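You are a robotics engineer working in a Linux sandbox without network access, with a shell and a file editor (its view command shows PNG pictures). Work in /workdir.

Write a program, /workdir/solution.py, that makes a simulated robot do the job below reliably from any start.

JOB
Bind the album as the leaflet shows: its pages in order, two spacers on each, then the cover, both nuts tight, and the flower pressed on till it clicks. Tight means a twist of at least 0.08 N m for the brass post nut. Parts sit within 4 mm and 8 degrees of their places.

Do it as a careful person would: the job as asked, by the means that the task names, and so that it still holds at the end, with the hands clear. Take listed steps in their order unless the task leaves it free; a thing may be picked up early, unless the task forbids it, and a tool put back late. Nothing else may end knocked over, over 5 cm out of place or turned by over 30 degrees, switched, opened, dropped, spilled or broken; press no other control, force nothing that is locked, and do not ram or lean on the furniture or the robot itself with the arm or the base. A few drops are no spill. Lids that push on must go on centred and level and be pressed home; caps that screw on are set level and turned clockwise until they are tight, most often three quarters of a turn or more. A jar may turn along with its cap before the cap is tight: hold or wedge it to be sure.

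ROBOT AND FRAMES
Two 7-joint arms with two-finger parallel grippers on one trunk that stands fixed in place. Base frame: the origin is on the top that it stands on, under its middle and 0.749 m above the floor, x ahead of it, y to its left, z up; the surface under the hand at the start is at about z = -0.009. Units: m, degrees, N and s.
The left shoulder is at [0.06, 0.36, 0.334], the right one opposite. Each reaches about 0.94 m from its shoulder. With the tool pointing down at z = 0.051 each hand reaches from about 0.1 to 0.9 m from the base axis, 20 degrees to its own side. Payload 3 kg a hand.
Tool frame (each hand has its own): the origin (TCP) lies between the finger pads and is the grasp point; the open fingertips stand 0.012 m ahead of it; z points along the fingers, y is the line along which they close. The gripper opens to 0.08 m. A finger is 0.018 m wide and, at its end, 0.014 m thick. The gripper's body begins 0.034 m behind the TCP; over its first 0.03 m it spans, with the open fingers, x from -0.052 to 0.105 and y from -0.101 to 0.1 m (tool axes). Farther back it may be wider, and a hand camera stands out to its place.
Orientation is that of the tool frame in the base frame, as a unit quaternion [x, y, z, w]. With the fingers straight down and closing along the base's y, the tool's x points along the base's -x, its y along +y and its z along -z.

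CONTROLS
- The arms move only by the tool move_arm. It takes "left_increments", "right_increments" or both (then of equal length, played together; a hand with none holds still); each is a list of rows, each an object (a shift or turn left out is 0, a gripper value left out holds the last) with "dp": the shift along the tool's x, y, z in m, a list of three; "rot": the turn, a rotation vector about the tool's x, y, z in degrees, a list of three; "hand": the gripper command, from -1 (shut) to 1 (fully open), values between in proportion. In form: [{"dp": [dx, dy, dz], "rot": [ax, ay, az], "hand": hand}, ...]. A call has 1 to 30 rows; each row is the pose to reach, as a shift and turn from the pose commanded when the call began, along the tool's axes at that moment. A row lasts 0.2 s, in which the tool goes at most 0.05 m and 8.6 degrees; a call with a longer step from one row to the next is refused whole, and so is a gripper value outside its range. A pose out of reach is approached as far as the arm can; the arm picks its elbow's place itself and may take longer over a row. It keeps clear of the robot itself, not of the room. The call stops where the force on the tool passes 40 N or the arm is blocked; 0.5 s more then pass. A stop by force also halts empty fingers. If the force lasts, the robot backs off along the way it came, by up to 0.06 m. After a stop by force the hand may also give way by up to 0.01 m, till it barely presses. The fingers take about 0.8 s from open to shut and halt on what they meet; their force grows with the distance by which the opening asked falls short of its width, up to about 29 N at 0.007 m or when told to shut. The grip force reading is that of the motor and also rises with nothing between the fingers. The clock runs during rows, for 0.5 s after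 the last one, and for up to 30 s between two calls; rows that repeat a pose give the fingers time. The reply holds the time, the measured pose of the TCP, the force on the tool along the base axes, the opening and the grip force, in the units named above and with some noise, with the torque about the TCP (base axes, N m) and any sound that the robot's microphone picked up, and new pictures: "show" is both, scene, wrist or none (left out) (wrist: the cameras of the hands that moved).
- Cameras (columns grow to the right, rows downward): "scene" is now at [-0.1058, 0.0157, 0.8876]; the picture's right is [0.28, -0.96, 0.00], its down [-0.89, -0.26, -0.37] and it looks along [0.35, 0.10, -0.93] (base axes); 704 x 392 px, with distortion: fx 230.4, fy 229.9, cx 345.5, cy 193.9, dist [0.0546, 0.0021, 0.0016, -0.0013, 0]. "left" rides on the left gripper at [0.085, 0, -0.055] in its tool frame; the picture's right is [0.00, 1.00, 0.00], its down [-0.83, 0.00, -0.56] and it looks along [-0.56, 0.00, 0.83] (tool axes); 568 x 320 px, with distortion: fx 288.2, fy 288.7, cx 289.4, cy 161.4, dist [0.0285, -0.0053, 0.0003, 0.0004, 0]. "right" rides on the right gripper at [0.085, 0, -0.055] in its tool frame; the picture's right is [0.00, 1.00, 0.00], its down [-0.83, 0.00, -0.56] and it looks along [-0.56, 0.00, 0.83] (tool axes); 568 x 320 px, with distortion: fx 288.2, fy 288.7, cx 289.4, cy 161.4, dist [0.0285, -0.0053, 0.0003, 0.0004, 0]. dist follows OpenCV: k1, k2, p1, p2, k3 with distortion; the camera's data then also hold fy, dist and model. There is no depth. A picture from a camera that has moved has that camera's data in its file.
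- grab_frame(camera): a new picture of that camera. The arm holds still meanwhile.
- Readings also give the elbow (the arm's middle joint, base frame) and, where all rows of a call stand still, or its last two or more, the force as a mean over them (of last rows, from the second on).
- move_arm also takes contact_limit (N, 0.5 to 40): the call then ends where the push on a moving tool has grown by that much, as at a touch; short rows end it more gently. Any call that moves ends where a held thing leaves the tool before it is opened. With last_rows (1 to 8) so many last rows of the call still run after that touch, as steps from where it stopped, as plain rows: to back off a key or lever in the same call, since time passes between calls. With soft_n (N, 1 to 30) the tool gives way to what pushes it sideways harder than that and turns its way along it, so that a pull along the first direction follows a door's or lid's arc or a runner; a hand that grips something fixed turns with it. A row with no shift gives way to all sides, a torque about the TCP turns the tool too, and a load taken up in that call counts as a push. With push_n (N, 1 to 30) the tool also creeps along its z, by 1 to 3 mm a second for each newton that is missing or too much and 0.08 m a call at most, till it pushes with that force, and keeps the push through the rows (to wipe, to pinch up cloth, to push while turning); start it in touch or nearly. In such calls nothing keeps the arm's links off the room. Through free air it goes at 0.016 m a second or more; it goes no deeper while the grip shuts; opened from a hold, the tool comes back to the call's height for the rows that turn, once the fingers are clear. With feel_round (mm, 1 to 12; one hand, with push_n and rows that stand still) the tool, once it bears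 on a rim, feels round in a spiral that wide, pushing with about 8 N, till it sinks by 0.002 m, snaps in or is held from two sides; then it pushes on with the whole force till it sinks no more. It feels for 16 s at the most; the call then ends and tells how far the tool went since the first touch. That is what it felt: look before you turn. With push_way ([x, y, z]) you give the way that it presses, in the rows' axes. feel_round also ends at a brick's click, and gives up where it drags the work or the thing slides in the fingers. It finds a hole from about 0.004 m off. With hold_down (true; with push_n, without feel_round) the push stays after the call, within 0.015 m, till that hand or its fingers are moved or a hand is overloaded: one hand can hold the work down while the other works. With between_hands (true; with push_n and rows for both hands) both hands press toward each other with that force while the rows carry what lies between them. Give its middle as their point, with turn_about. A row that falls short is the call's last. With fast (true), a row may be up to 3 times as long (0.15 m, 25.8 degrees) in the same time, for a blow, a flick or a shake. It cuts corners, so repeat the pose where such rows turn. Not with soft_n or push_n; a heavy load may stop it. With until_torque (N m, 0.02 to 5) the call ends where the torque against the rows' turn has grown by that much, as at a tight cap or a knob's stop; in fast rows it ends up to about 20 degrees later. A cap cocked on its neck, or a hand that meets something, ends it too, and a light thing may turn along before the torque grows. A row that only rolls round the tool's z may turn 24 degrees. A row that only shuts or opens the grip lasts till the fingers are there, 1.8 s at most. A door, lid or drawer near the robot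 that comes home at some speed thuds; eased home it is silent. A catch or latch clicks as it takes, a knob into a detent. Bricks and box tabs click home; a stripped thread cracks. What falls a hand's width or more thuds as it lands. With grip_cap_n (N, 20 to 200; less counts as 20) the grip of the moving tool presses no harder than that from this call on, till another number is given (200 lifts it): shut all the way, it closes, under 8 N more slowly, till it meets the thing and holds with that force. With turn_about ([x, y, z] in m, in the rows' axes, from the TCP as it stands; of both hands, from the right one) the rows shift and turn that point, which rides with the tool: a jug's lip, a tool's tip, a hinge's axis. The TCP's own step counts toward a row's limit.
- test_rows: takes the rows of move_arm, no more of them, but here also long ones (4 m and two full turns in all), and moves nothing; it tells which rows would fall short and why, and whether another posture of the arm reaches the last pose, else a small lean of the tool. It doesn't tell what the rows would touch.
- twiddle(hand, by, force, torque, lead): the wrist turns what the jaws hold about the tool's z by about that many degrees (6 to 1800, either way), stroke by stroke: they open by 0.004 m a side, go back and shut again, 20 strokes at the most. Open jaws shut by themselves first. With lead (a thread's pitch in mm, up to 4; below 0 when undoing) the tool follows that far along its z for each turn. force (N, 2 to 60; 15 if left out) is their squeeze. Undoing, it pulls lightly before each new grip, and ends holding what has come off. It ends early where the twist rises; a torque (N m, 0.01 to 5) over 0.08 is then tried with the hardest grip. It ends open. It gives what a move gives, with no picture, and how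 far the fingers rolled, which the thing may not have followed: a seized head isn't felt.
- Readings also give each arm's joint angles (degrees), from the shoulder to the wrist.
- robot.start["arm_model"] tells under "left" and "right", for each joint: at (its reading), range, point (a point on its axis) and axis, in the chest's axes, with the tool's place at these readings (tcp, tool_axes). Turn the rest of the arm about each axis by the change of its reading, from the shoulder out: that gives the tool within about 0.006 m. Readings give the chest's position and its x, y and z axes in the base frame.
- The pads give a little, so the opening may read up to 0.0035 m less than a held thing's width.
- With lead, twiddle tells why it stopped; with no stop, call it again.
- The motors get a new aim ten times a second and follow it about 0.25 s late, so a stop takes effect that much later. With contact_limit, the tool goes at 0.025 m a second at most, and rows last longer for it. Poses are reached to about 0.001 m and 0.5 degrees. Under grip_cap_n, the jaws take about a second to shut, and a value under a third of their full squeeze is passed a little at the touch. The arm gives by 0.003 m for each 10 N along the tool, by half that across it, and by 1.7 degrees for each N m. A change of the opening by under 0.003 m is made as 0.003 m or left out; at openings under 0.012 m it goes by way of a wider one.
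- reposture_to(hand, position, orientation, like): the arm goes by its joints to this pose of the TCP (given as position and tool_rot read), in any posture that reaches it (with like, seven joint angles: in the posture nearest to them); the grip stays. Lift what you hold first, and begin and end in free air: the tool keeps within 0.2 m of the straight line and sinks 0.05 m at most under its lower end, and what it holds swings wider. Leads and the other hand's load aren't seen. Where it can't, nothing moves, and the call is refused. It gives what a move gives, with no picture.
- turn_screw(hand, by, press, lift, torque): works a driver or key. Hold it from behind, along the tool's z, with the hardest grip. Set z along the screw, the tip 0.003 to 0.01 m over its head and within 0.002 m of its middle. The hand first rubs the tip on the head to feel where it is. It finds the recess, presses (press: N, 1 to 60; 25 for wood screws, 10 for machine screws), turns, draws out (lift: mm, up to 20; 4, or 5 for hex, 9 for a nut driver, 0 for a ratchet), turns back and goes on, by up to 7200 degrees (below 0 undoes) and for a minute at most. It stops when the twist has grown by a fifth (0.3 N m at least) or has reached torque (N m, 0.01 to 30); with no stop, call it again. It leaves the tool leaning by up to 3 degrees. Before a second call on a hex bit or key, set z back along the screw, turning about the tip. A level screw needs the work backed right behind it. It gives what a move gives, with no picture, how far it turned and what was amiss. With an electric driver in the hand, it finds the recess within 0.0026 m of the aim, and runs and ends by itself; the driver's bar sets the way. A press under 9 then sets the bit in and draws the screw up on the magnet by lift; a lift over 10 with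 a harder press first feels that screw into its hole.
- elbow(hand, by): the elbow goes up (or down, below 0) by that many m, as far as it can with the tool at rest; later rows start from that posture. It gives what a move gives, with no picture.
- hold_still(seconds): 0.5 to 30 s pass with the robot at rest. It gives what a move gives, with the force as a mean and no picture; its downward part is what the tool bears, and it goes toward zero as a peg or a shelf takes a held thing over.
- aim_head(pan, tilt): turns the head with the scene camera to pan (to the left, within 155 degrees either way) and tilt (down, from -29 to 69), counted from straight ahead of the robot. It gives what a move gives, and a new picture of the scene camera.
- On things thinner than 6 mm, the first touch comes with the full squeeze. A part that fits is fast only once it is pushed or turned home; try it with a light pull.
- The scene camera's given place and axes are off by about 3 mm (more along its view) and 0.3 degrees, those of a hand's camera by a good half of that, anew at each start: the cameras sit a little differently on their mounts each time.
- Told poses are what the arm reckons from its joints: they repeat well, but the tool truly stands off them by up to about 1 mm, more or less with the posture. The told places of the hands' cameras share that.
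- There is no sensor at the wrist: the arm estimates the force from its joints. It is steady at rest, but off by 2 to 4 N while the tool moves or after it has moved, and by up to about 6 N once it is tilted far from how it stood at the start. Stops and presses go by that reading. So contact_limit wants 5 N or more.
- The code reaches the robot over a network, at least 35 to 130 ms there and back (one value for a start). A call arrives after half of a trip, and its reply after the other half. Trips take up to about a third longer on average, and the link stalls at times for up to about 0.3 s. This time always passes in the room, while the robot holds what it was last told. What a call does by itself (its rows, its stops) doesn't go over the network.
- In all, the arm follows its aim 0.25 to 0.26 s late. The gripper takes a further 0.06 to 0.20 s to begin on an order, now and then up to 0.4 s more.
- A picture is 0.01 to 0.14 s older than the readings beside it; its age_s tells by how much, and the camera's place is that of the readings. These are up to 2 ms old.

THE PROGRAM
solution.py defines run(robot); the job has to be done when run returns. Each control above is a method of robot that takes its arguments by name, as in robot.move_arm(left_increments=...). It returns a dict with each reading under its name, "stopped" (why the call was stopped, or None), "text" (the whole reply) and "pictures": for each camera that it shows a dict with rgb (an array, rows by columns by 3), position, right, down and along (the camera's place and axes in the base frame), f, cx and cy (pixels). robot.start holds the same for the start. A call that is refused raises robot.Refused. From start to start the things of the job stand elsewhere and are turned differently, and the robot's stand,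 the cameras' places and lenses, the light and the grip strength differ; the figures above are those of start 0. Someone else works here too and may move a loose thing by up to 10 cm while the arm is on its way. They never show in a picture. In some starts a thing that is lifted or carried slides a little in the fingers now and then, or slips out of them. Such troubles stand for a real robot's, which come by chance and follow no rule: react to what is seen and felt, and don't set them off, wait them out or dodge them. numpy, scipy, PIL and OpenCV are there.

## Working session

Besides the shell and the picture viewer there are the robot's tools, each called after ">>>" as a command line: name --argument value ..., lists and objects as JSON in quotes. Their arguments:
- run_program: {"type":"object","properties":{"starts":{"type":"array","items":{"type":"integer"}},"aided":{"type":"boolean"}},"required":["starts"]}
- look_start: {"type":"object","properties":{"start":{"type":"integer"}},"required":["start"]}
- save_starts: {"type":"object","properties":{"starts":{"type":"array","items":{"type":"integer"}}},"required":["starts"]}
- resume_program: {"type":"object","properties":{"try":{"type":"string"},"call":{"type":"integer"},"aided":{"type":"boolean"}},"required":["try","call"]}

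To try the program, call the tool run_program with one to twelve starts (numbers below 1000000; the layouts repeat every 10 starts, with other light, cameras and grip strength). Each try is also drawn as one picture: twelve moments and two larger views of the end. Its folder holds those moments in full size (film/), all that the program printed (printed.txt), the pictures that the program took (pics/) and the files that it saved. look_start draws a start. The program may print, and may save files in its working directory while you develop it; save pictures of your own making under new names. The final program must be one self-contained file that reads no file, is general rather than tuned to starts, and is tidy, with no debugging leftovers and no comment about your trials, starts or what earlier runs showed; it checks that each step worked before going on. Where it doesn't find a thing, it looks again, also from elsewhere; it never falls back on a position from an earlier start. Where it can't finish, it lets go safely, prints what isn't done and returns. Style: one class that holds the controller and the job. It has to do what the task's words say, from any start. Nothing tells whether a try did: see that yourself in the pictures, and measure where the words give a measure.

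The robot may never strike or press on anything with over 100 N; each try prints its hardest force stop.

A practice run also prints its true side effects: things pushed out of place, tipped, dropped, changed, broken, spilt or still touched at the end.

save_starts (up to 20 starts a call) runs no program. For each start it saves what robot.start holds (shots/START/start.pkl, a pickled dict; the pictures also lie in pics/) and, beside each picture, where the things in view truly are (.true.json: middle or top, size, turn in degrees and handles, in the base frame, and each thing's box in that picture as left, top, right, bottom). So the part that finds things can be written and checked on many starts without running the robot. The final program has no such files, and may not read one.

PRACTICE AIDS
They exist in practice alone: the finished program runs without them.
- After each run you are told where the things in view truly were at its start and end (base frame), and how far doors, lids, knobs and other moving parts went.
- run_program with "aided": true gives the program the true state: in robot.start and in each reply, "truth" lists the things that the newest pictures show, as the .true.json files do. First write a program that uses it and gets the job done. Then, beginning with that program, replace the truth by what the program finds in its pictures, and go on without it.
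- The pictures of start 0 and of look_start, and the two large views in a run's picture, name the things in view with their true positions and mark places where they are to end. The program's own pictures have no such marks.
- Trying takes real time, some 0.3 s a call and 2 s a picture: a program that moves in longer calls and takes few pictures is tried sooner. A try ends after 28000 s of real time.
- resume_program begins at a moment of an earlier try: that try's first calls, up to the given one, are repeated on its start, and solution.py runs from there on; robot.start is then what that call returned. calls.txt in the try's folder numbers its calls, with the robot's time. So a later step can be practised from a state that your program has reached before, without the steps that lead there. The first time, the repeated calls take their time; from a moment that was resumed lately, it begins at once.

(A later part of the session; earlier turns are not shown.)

>>> run_program --starts '[1]' --aided true

```text
start 1: the program ran to its end; ended at 50 s after 44 calls; force stops 0; side effects: none; picture: runs/002_start1/film.png
truly, at the start (base frame, m): pink album page middle [0.557, 0.224, 0.003], turned 154.0 degrees; yellow album page middle [0.369, 0.123, 0.003], turned -73.0 degrees; green album page middle [0.463, -0.444, 0.003], turned 105.0 degrees; brown spacer middle [0.493, -0.331, 0.002], turned -4.0 degrees; blue album page middle [0.282, 0.328, 0.003], turned -62.0 degrees; orange album page middle [0.2, -0.021, 0.003], turned -2.0 degrees; teal front cover middle [0.371, -0.266, 0.003], turned -116.0 degrees; brass post nut middle [0.242, -0.31, 0.003], turned 106.0 degrees; brass post nut middle [0.165, -0.1, 0.003], turned -136.0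 degrees; white flower middle [0.272, -0.464, 0.002], turned -106.0 degrees; album leaflet middle [0.582, -0.094, 0.13], turned -97.0 degrees; teal back board middle [0.343, -0.066, 0.035], turned -94.0 degrees
truly, at the end (base frame, m): pink album page middle [0.557, 0.224, 0.003], turned 154.0 degrees; brown spacer middle [0.251, 0.052, 0.002], turned -9.0 degrees; yellow album page middle [0.369, 0.123, 0.003], turned -73.0 degrees; brown spacer middle [0.205, -0.224, 0.002], turned 19.0 degrees; blue album page middle [0.282, 0.328, 0.003], turned -62.0 degrees; brown spacer middle [0.278, -0.198, 0.002], turned -152.0 degrees; orange album page middle [0.2, -0.021, 0.003], turned -2.0 degrees; teal front cover middle [0.371, -0.266, 0.003], turned -116.0 degrees; brass post nut middle [0.242, -0.31, 0.003], turned 106.0 degrees; brass post nut middle [0.165, -0.1, 0.003], turned -136.0 degrees; white flower middle [0.272, -0.464, 0.002], turned -106.0 degrees; teal back board middle [0.343, -0.066, 0.035], turned -94.0 degrees; album leaflet middle [0.582, -0.094, 0.13], turned -97.0 degrees; oak ink caddy middle [0.285, 0.684, 0.009], turned -94.0 degrees; blue ink refill middle [0.159, 0.628, 0.028], turned -89.0 degrees
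: 'oak ink caddy', 'centre': [0.285, 0.684, 0.009], 'size': [0.17, 0.158, 0.022], 'yaw': -94.0, 'tilt': 0, 'foot_top_z': [-0.002, 0.02]}, {'name': 'blue ink refill', 'centre': [0.159, 0.628, 0.028], 'size': [0.022, 0.022, 0.06], 'yaw': -89.0, 'tilt': 0, 'foot_top_z': [-0.002, 0.058]}]
[{'name': 'pink album page', 'centre': [0.557, 0.224, 0.003], 'size': [0.126, 0.086, 0.01], 'yaw': 154.0, 'tilt': 0, 'foot_top_z': [-0.002, 0.008]}, {'name': 'brown spacer', 'centre': [0.251, 0.052, 0.002], 'size': [0.016, 0.015, 0.008], 'yaw': -9.0, 'tilt': 0, 'foot_top_z': [-0.002, 0.006]}, {'name': 'yellow album page', 'centre': [0.369, 0.123, 0.003], 'size': [0.126, 0.086, 0.01], 'yaw': -73.0, 'tilt': 0, 'foot_top_z': [-0.002, 0.008]}, {'name': 'brown spacer', 'centre': [0.205, -0.224, 0.002], 'size': [0.016, 0.015, 0.008], 'yaw': 19.0, 'tilt': 0, 'foot_top_z': [-0.002, 0.006]}, {'name': 'blue album page', 'centre': [0.282, 0.328, 0.003], 'size': [0.126, 0.086, 0.01], 'yaw': -62.0, 'tilt': 0, 'foot_top_z': [-0.002, 0.008]}, {'name': 'brown spacer', 'centre': [0.278, -0.198, 0.002], 'size': [0.016, 0.015, 0.008], 'yaw': -152.0, 'tilt': 0, 'foot_top_z': [-0.002, 0.006]}, {'name': 'orange album page', 'centre': [0.2, -0.021, 0.003], 'size': [0.126, 0.086, 0.01], 'yaw': -2.0, 'tilt': 0, 'foot_top_z': [-0.002, 0.008]}, {'name': 'teal front cover', 'centre': [0.371, -0.266, 0.003], 'size': [0.13, 0.09, 0.011], 'yaw': -116.0, 'tilt': 0, 'foot_top_z': [-0.002, 0.009]}, {'name': 'brass post nut', 'centre': [0.242, -0.31, 0.003], 'size': [0.022, 0.022, 0.011], 'yaw': 106.0, 'tilt': 0, 'foot_top_z': [-0.002, 0.009]}, {'name': 'brass post nut', 'centre': [0.165, -0.1, 0.003], 'size': [0.022, 0.022, 0.011], 'yaw': -136.0, 'tilt': 0, 'foot_top_z': [-0.002, 0.009]}, {'name': 'white flower', 'centre':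 [0.272, -0.464, 0.002], 'size': [0.025, 0.025, 0.009], 'yaw': -106.0, 'tilt': 0, 'foot_top_z': [-0.002, 0.007]}, {'name': 'teal back board', 'centre': [0.343, -0.066, 0.035], 'size': [0.13, 0.09, 0.063], 'yaw': -94.0, 'tilt': 0, 'foot_top_z': [0.004, 0.066]}, {'name': 'album leaflet', 'centre': [0.582, -0.094, 0.13], 'size': [0.42, 0.193, 0.265], 'yaw': -97.0, 'tilt': 0, 'foot_top_z': [-0.002, 0.263]}, {'name': 'oak ink caddy', 'centre': [0.285, 0.684, 0.009], 'size': [0.17, 0.158, 0.022], 'yaw': -94.0, 'tilt': 0, 'foot_top_z': [-0.002, 0.02]}, {'name': 'blue ink refill', 'centre': [0.159, 0.628, 0.028], 'size': [0.022, 0.022, 0.06], 'yaw': -89.0, 'tilt': 0, 'foot_top_z': [-0.002, 0.058]}]
```

```bash
cd /workdir; ls runs/002_start1 runs/002_start1/*/ | head -80; cut -c1-330 runs/002_start1/printed.txt | head -70; head -c 600 runs/002_start1/calls.txt
```

```text
runs/002_start1:
board0.pkl
board1.pkl
board2.pkl
calls.txt
cover0.pkl
cover1.pkl
film
film.png
flower0.pkl
leaf0.pkl
leaf1.pkl
leaf2.pkl
leaf3.pkl
leaf4.pkl
leaf5.pkl
leaf6.pkl
nut0.pkl
page0.pkl
page1.pkl
page2.pkl
pics
printed.txt
scene0.pkl
solution.py
wide0.pkl
wide1.pkl

runs/002_start1/film/:
00_0s.png
01_6s.png
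02_12s.png
03_12s.png
04_19s.png
05_25s.png
06_32s.png
07_38s.png
08_47s.png
09_47s.png
10_50s.png
11_50s.png

runs/002_start1/pics/:
000_left.json
000_left.png
000_right.json
000_right.png
000_scene.json
000_scene.png
003_left.json
003_left.png
005_left.json
005_left.png
008_left.json
008_left.png
010_left.json
010_left.png
012_left.json
012_left.png
015_left.json
015_left.png
017_left.json
017_left.png
020_left.json
020_left.png
023_left.json
023_left.png
027_left.json
027_left.png
030_left.json
030_left.png
033_left.json
033_left.png
035_left.json
035_left.png
037_left.json
037_left.png
040_right.json
040_right.png
042_right.json
[{'name': 'pink album page', 'centre': [0.557, 0.224, 0.003], 'size': [0.126, 0.086, 0.01], 'yaw': 154.0, 'tilt': 0, 'foot_top_z': [-0.002, 0.008]}, {'name': 'yellow album page', 'centre': [0.369, 0.123, 0.003], 'size': [0.126, 0.086, 0.01], 'yaw': -73.0, 'tilt': 0, 'foot_top_z': [-0.002, 0.008]}, {'name': 'green album page', 'c
go left [0.45 0.   0.33] err [0.  0.  0.4] [ 0.   -0.11  0.  ] F [2.4, -0.9, -2.1] gap 0.08 0.1 q [34.4, -2.7, 8.2, 122.0, 0.4, 60.6, 42.4] t 1.5 None
time: 1.5
left_position: [0.45, 0.0, 0.3304]
left_tool_rot: [0.0, 1.0, 0.0, 0.001]
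left_force: [2.4, -0.9, -2.1]
left_wrist_torque: [0.07, 0.28, 0.02]
left_finger_gap: 0.08
left_grasp_force: 0.1
left_joint angles: [34.4, -2.7, 8.2, 122.0, 0.4, 60.6, 42.4]
left_elbow: [0.108, 0.3129, 0.6539]
right_position: [0.5063, -0.4538, 0.2927]
right_tool_rot: [0.0, 1.0, 0.0, 0.0]
right_force: [0.0, 0.2, -0.1]
right_wrist_torque: [-0.02, -0.04, -0.03]
right_finger_gap: 0.08
right_grasp_force: 0.1
right_joint angles: [-12.3, -12.9, 0.4, 139.2, 0.1, 53.8, -11.9]
right_elbow: [0.0699, -0.3609, 0.66]
left joints allow a turn about the tool's z of: [250.0, -70.0]
chest position: [0.0001, 0.0001, 0.3341]
chest axes: [[1.0, 0.0001, 0.0], [-0.0001, 1.0, 0.0], [0.0, 0.0, 1.0]]
head pan, tilt: [-0.6, 63.2]
dict_keys(['stopped', 'text', 'time', 'left_position', 'left_tool_rot', 'left_force', 'left_wrist_torque', 'left_finger_gap', 'left_grasp_force', 'left_joint angles', 'left_elbow', 'right_position', 'right_tool_rot', 'right_force', 'right_wrist_torque', 'right_finger_gap', 'right_grasp_force', 'right_joint angles', 'right_elbow'
go left [0.5458 0.0213 0.29  ] err [0.1 0.4 0.3] [-0.09  0.35  0.11] F [0.0, -1.9, -1.4] gap 0.08 0.1 q [30.0, 10.0, 5.0, 111.9, -0.9, 58.5, 28.3] t 2.6 None
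go left [ 0.519  -0.1971  0.29  ] err [-0.4  0.3 -0.5] [-0.12 -0.11 -0.12] F [0.2, -0.2, 1.4] gap 0.08 0.2 q [43.4, 34.2, 9.8, 76.1, -6.0, 70.2, 46.6] t 4.4 None
go left [0.4763 0.0298 0.17  ] err [-0.3  0.6 -0.2] [ 0.11 -0.12 -0.12] F [1.3, -1.9, 1.3] gap 0.08 0.0 q [31.0, 11.0, 7.3, 131.1, -2.3, 37.8, 33.1] t 6.3 None
go left [ 0.4495 -0.1886  0.17  ] err [0.9 1.  0.4] [-0.01 -0.11 -0.12] F [0.3, -0.6, 0.4] gap 0.08 0.1 q [46.7, 32.0, 9.0, 98.0, -6.3, 50.4, 51.4] t 8.7 None
taken
go left [ 0.4508 -0.2189  0.075 ] err [0.7 0.5 0.5] [-0.01 -0.11 -0.12] F [1.0, -0.8, 0.4] gap 0.08 0.0 q [49.3, 45.5, 7.8, 90.2, -8.0, 44.8, 53.6] t 10.6 None
go left [ 0.4642 -0.1098  0.075 ] err [-0.   0.3  0.7] [ 0.21 -0.24 -0.  ] F [0.4, 0.0, 0.2] gap 0.08 0.1 q [41.7, 34.0, 7.6, 111.5, -7.4, 34.7, 47.2] t 11.8 None
go left [0.4837 0.049  0.075 ] err [0.3 0.3 0.5] [-0.01 -0.11 -0.12] F [0.2, -1.6, -1.3] gap 0.08 0.1 q [29.2, 22.9, 6.4, 131.8, -5.9, 25.5, 33.5] t 13.9 None
go left [ 0.4  -0.    0.15] err [-0.3  0.2  0.2] [-0.14 -0.34 -0.12] F [2.0, -1.1, -2.7] gap 0.08 0.0 q [35.3, 8.7, 11.1, 138.5, -3.5, 32.8, 42.3] t 15.1 None
go left [ 0.343 -0.066  0.1  ] err [ 0.3 -0.2 -0.3] [-0.34  0.   -0.11] F [2.3, -0.3, -0.6] gap 0.08 0.1 q [44.0, 18.1, 11.6, 134.8, -8.0, 27.9, 62.2] t 16.3 None
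go left [ 0.343 -0.066  0.1  ] err [ 0.  -0.6 -0.1] [0.24 0.08 0.  ] F [-0.6, -0.8, 0.0] gap 0.08 0.1 q [27.2, 20.2, 27.3, 134.4, -18.8, 29.1, -20.3] t 19.2 None
go left [ 0.343 -0.066  0.1  ] err [ 0.  -0.3 -0.4] [-0.11  0.11 -0.11] F [0.4, -0.4, -2.0] gap 0.08 0.0 q [43.9, 18.1, 11.7, 134.9, -7.7, 27.7, 62.0] t 22.2 None
go left [ 0.343 -0.066  0.1  ] err [-0.3 -0.7  0. ] [-0.08  0.08 -0.  ] F [2.6, 0.2, 1.8] gap 0.08 0.0 q [109.4, 28.5, -49.9, 132.6, 40.0, 34.9, 118.6] t 25.4 None
go left [0.369 0.123 0.1  ] err [-0.7 -0.9  0.2] [0.23 0.03 0.09] F [0.4, -2.5, -0.1] gap 0.08 0.2 q [97.1, 6.4, -55.9, 157.7, 16.6, 19.4, 42.6] t 28.0 None
go left [0.369 0.123 0.04 ] err [ 0.3 -1.   0.1] [ 0.1   0.13 -0.14] F [1.4, 0.4, 0.2] gap 0.08 0.0 q [78.1, 20.3, -30.6, 152.5, 46.8, 14.2, 20.4] t 29.0 None
go left [0.369 0.123 0.05 ] err [ 0.5 -0.2  0.1] [-0.09  0.07  0.17] F [1.4, -0.3, -1.3] gap 0.08 0.0 q [60.2, 14.8, -17.4, 155.6, 22.9, 11.0, -52.2] t 31.9 None
go left [0.369 0.123 0.2  ] err [-0.2 -0.7  0.7] [-0.11 -0.11  0.  ] F [2.0, 0.1, -1.5] gap 0.08 0.0 q [67.2, -16.6, -31.4, 156.3, -14.0, 38.7, 47.9] t 34.5 None
go left [0.369 0.4   0.3  ] err [ 0.  -0.7  0.4] [ 0.33 -0.09  0.09] F [1.6, -2.1, -0.8] gap 0.08 0.1 q [50.1, -32.7, -51.1, 141.3, -19.1, 92.2, 15.4] t 36.5 None
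go right [ 0.37 -0.3   0.2 ] err [-0.2  0.  -0.2] [ 0.23 -0.11  0.11] F [0.0, -4.2, 0.1] gap 0.08 0.1 q [0.5, -29.4, 12.7, 169.3, 9.4, 39.8, 4.5] t 38.3 None
go right [ 0.371 -0.266  0.04 ] err [ 0.2 -0.2  0.6] [0.14 0.09 0.02] F [1.1, -0.9, -0.6] gap 0.08 0.1 q [3.9, 11.4, 6.3, 166.1, -24.0, 3.0, 60.1] t 39.8 None
go right [ 0.371 -0.266  0.04 ] err [-0.1  0.3  0.3] [-0.06  0.1  -0.01] F [0.2, -0.9, -1.8] gap 0.08 0.1 q [-15.0, 13.3, 19.6, 163.5, -48.1, 6.1, -11.9] t 42.8 None
go right [ 0.28 -0.31  0.06] err [ 9.3  4.3 -1.9] [0.08 0.08 3.  ] F [-0.8, -1.2, -0.9] gap 0.08 0.0 q [120.4, 24.0, -78.0, 173.8, 87.9, 23.3, -131.2] t 47.4 None
time: 47.4
left_position: [0.3689, 0.3997, 0.3001]
left_tool_rot: [0.0, 0.966, -0.001, -0.259]
left_force: [2.2, -1.2, 0.4]
left_wrist_torque: [0.0, 0.27, -0.13]
left_finger_gap: 0.08
left_grasp_force: 0.2
left_joint angles: [50.1, -32.5, -51.0, 141.3, -19.2, 92.3, 15.4]
left_elbow: [0.028, 0.4981, 0.629]
right_position: [0.2893, -0.3057, 0.0581]
right_tool_rot: [-0.688, 0.725, -0.001, 0.0]
right_force: [-0.8, -1.2, -0.9]
right_wrist_torque: [-0.1, -0.11, -0.06]
right_finger_gap: 0.08
right_grasp_force: 0.0
right_joint angles: [120.4, 24.0, -78.0, 173.8, 87.9, 23.3, -131.2]
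right_elbow: [0.056, -0.1949, 0.6159]
right hand out of reach, approached as far as the arm can: row 4 (row 4: joint 4 at its end (1 is at the shoulder); short by 0.011 m and 3.0 degrees)
right joints allow a turn about the tool's z of: [250.0, -70.0]
chest position: [0.0001, 0.0001, 0.3341]
chest axes: [[1.0, -0.0001, 0.0], [0.0001, 1.0, 0.0], [0.0, 0.0, 1.0]]
head pan, tilt: [-0.6, 63.2]
go right [ 0.242 -0.31   0.03 ] err [15.2  1.5  9. ] [ 0.08 -0.08  0.65] F [0.9, -1.0, -1.4] gap 0.08 0.0 q [95.3, 15.0, -51.1, 173.3, 104.1, 12.0, -148.6] t 48.8 None
time: 48.8
1 1.5 s move_arm
2 2.6 s move_arm
3 2.7 s grab_frame
4 4.4 s move_arm
5 4.4 s grab_frame
6 6.3 s move_arm
7 6.4 s grab_frame
8 8.7 s move_arm
9 8.7 s grab_frame
10 10.6 s move_arm
11 10.6 s grab_frame
12 11.8 s move_arm
13 11.8 s grab_frame
14 13.9 s move_arm
15 14.0 s grab_frame
16 15.1 s move_arm
17 16.3 s move_arm
18 16.3 s grab_frame
19 19.2 s move_arm
20 19.3 s grab_frame
21 22.2 s move_arm
22 25.4 s move_arm
23 25.5 s grab_frame
24 28.0 s move_arm
25 29.0 s move_arm
26 29.0 s grab_frame
27 31.9 s move_arm
28 32.0 s grab_frame
29 34.5 s move_arm
30 34.6 s grab_frame
31 36.5 s move_arm
32 
```

```bash
cd /workdir; cat > dev/u.py <<'EOF'
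import pickle, numpy as np, cv2, json, glob
def ld(run, n):
    return pickle.load(open(glob.glob(f'/workdir/runs/{run}*/{n}.pkl')[0], 'rb'))
def bgr(p): return np.ascontiguousarray(p['rgb'][..., ::-1])
def grid(ims, cols, name, s=1.0):
    ims = [cv2.resize(i, None, fx=s, fy=s, interpolation=cv2.INTER_CUBIC if s > 1 else cv2.INTER_AREA) if s != 1 else i for i in ims]
    ims = [cv2.cvtColor(i, cv2.COLOR_GRAY2BGR) if i.ndim == 2 else i for i in ims]
    H = max(i.shape[0] for i in ims); W = max(i.shape[1] for i in ims)
    ims = [cv2.copyMakeBorder(i, 0, H - i.shape[0], 0, W - i.shape[1], cv2.BORDER_CONSTANT) for i in ims]
    while len(ims) % cols: ims.append(np.zeros_like(ims[0]))
    cv2.imwrite(f'/workdir/v/{name}.png', np.vstack([np.hstack(ims[i:i + cols]) for i in range(0, len(ims), cols)]))
def proj(p, X):
    X = np.asarray(X, float) - p['position']
    z = X @ p['along']; x = X @ p['right'] / z; y = X @ p['down'] / z
    k1, k2, p1, p2, k3 = p['dist']; r2 = x * x + y * y
    g = 1 + k1 * r2 + k2 * r2 ** 2 + k3 * r2 ** 3
    return np.stack([p['f'] * (x * g + 2 * p1 * x * y + p2 * (r2 + 2 * x * x)) + p['cx'], p['fy'] * (y * g + p1 * (r2 + 2 * y * y) + 2 * p2 * x * y) + p['cy']], -1)
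def ray(p, uv):
    K = np.array([[p['f'], 0, p['cx']], [0, p['fy'], p['cy']], [0, 0, 1]])
    q = cv2.undistortPoints(np.array(uv, float).reshape(-1, 1, 2), K, np.array(p['dist'], float)).reshape(-1, 2)
    return q[:, :1] * p['right'] + q[:, 1:] * p['down'] + p['along']
def onz(p, uv, z):
    d = ray(p, uv); return p['position'] + d * ((z - p['position'][2]) / d[:, 2:])
def ortho(p, c, yaw, w, h, res):
    a = np.radians(yaw); ex = np.array([np.cos(a), np.sin(a), 0]); ey = np.array([-np.sin(a), np.cos(a), 0])
    u = np.arange(-w / 2, w / 2 + 1e-9, res); v = -np.arange(-h / 2, h / 2 + 1e-9, res)
    X = np.array(c) + u[None, :, None] * ex + v[:, None, None] * ey
    m = proj(p, X).astype(np.float32)
    return cv2.remap(bgr(p), m[..., 0], m[..., 1], cv2.INTER_CUBIC)
def loadpic(path):
    d = json.load(open(path[:-4] + '.json'))
    d = {k: (np.array(v) if isinstance(v, list) else v) for k, v in d.items()}
    d['rgb'] = cv2.imread(path)[..., ::-1].copy()
    return d
EOF
cd dev; python3 -c "
from u import *
grid([bgr(ld('002',f'leaf{i}')['pic'])[::-1,::-1] for i in (0,1,2,3,6,5,4)]+[bgr(ld('002','board0')['pic'])[::-1,::-1]],2,'a',1.35)
grid([bgr(ld('002',n)['pic']) for n in 'board1 board2 page0 page1 cover0 cover1 nut0 flower0'.split()],2,'b',1.35)
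"
```

```text
(no output)
```

View /workdir/v/a.png

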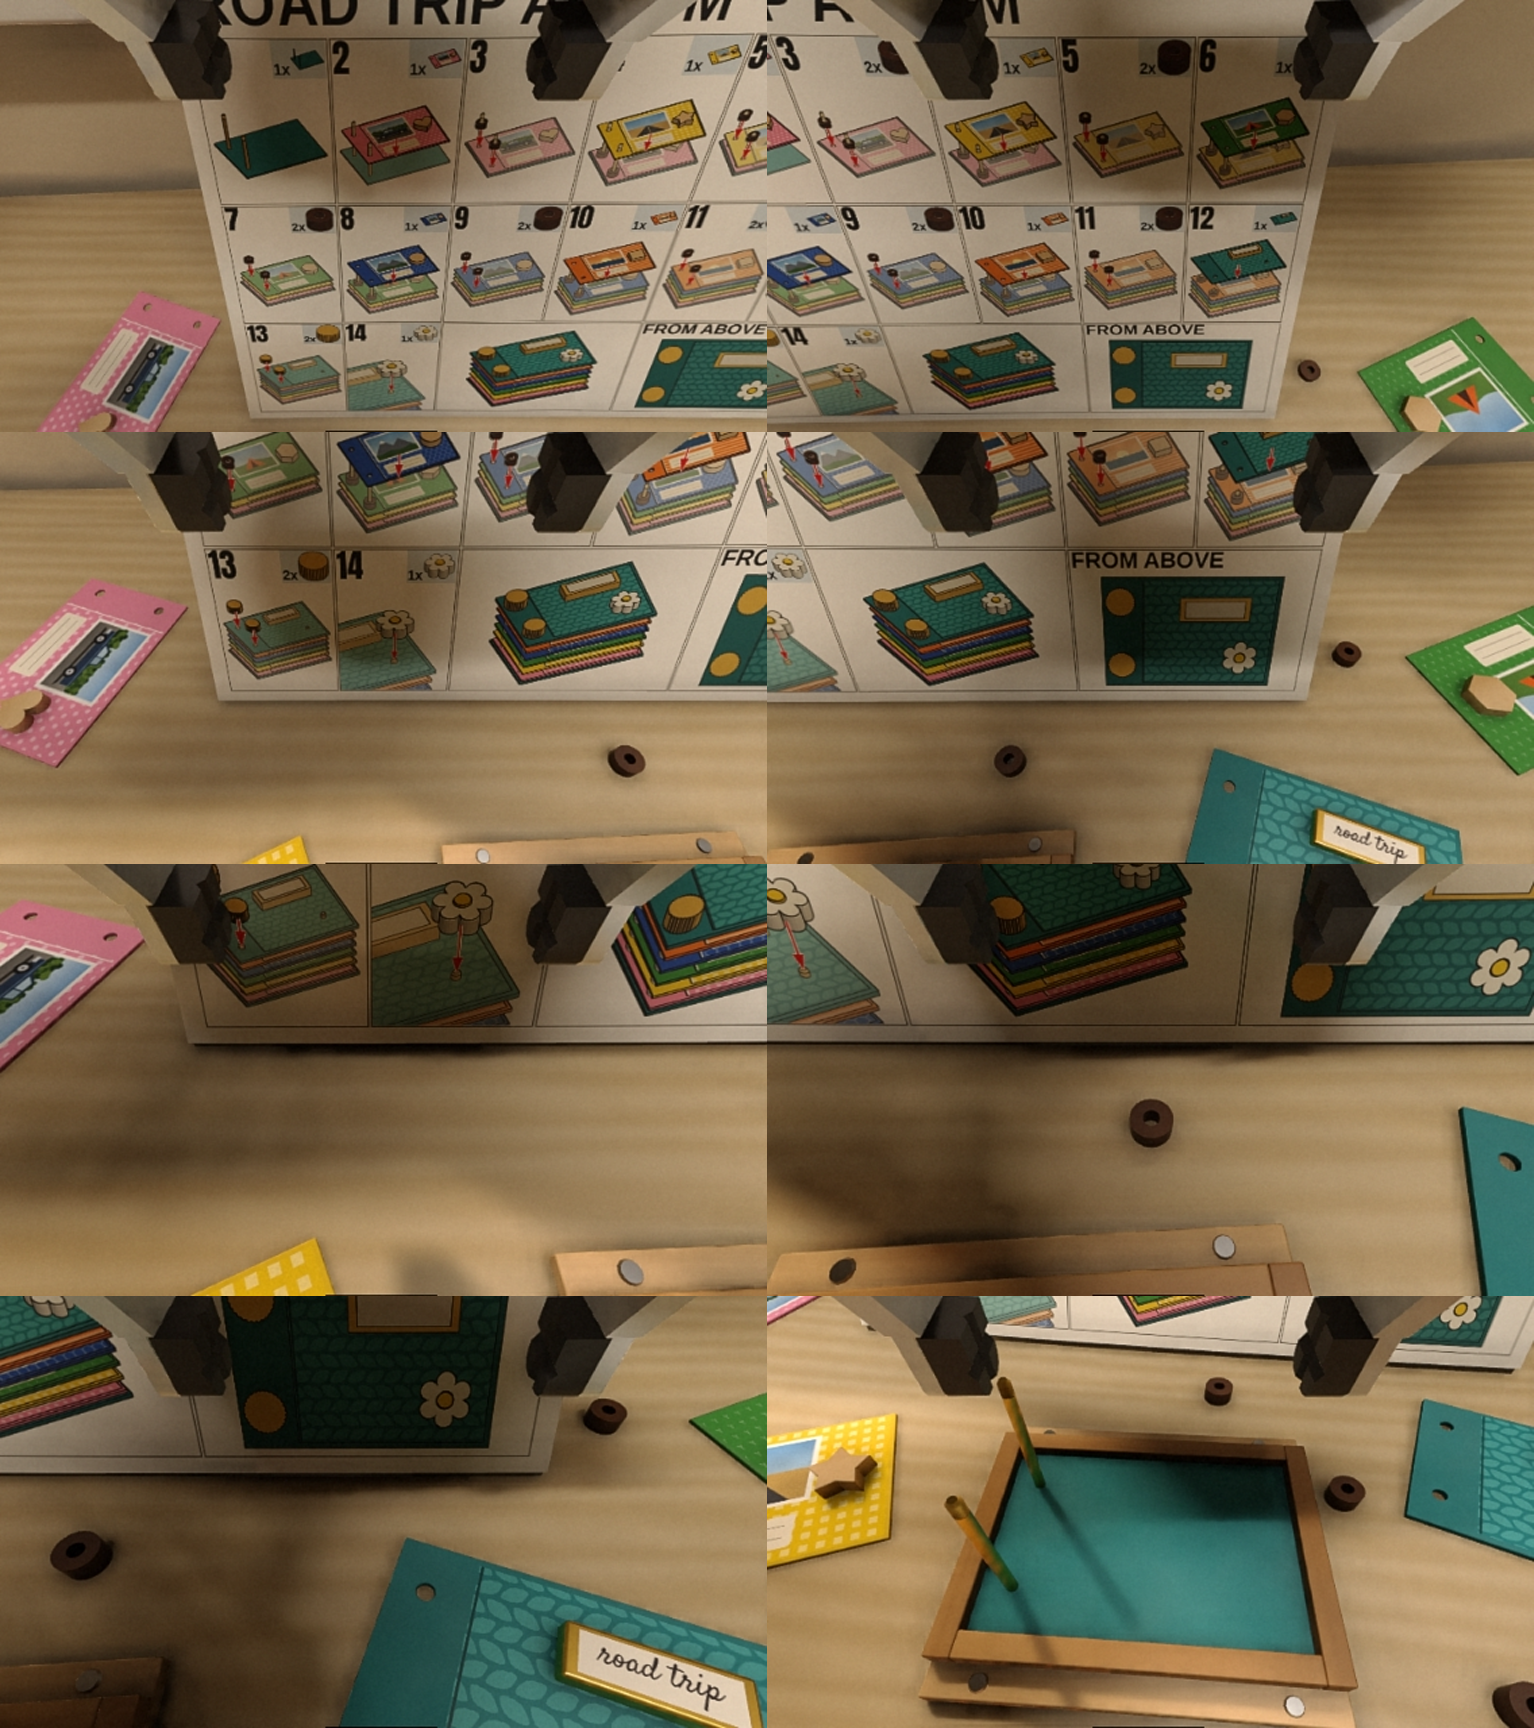

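View /workdir/v/b.png

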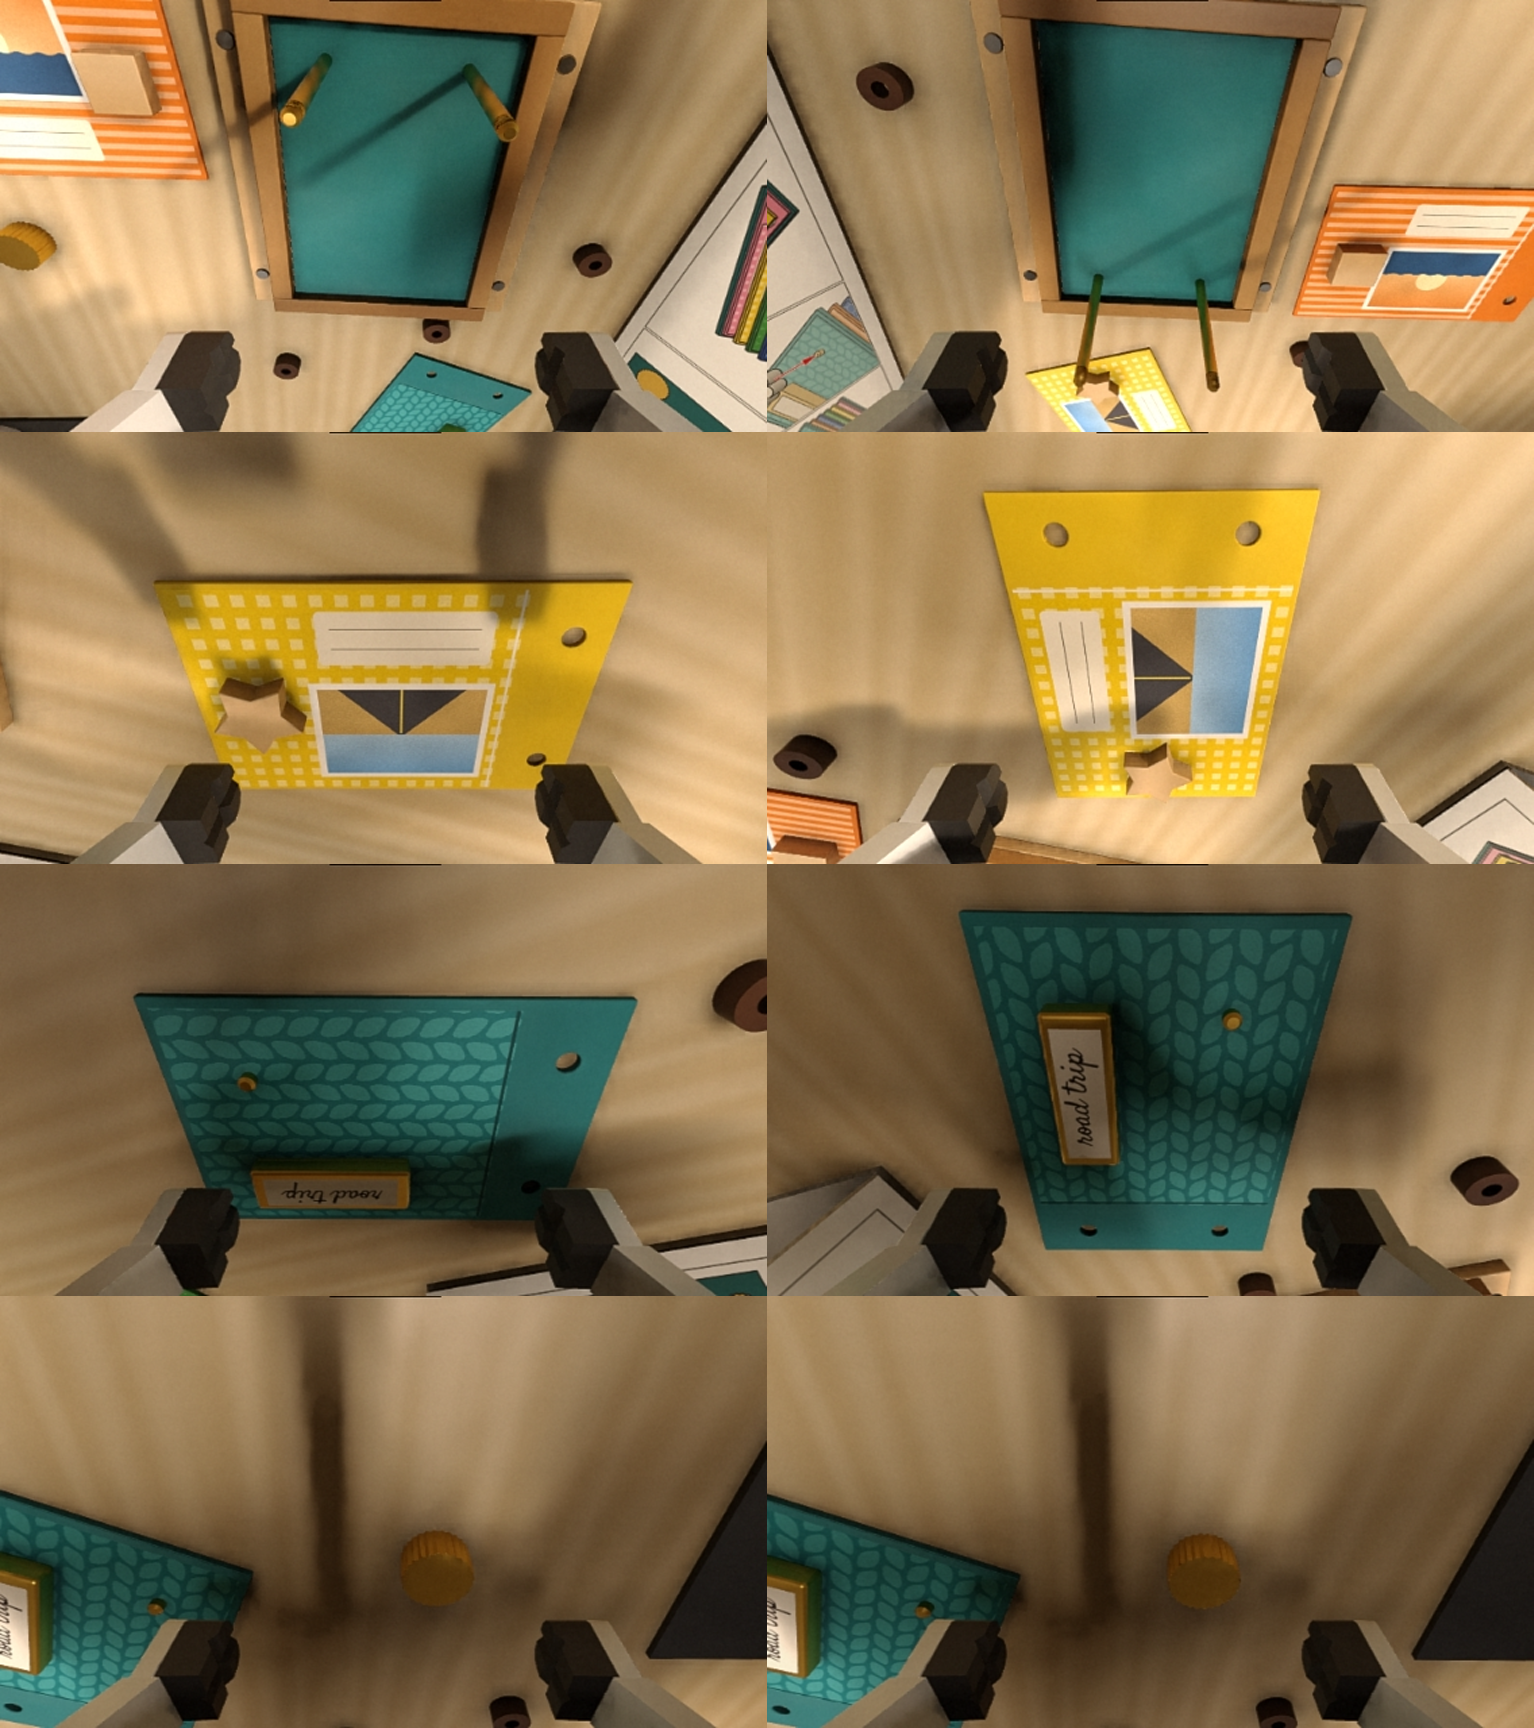

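```bash
cd /workdir; grep -n "go right" runs/002_start1/printed.txt | tail -2; grep -n "out of reach\|blocked\|clear" runs/002_start1/printed.txt; cd dev; python3 -c "
from u import *
def g(im,res,w,h):
    for x in np.arange(-w/2,w/2+1e-6,0.01):
        u=int(round((x+w/2)/res)); cv2.line(im,(u,0),(u,8),(255,255,255),1)
    for y in np.arange(-h/2,h/2+1e-6,0.01):
        u=int(round((y+h/2)/res)); cv2.line(im,(0,u),(8,u),(255,255,255),1)
    return im
res=.0002;w=.14;h=.1
ims=[ortho(ld('002',n)['pic'],c,y,w,h,res) for n,c,y in [('page0',(0.369,0.123,0.000),-73),('page1',(0.369,0.123,0.000),-73),('cover0',(0.371,-0.266,0.001),-116),('cover1',(0.371,-0.266,0.001),-116)]]
grid([g(i,res,w,h) for i in ims],2,'a')
grid([bgr(ld('002',n)['pic']) for n in 'page2 wide0 wide1 scene0'.split()],2,'b',1.0)
"
```

```text
69:go right [ 0.242 -0.31   0.03 ] err [15.2  1.5  9. ] [ 0.08 -0.08  0.65] F [0.9, -1.0, -1.4] gap 0.08 0.0 q [95.3, 15.0, -51.1, 173.3, 104.1, 12.0, -148.6] t 48.8 None
92:go right [ 0.272 -0.464  0.03 ] err [-15.1 154.2   9.1] [-0.   -0.16  0.65] F [0.9, -0.7, -1.3] gap 0.08 0.0 q [95.1, 15.1, -51.3, 173.4, 103.8, 12.1, -148.6] t 49.5 None
64:right hand out of reach, approached as far as the arm can: row 4 (row 4: joint 4 at its end (1 is at the shoulder); short by 0.011 m and 3.0 degrees)
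87:right hand out of reach, approached as far as the arm can: row 2 (row 2: the arm would meet the robot's body; short by 0.017 m and 1.0 degrees)
110:right hand out of reach, approached as far as the arm can: row 1 (row 1: the arm would meet the robot's body; short by 0.038 m and 0.0 degrees)
```

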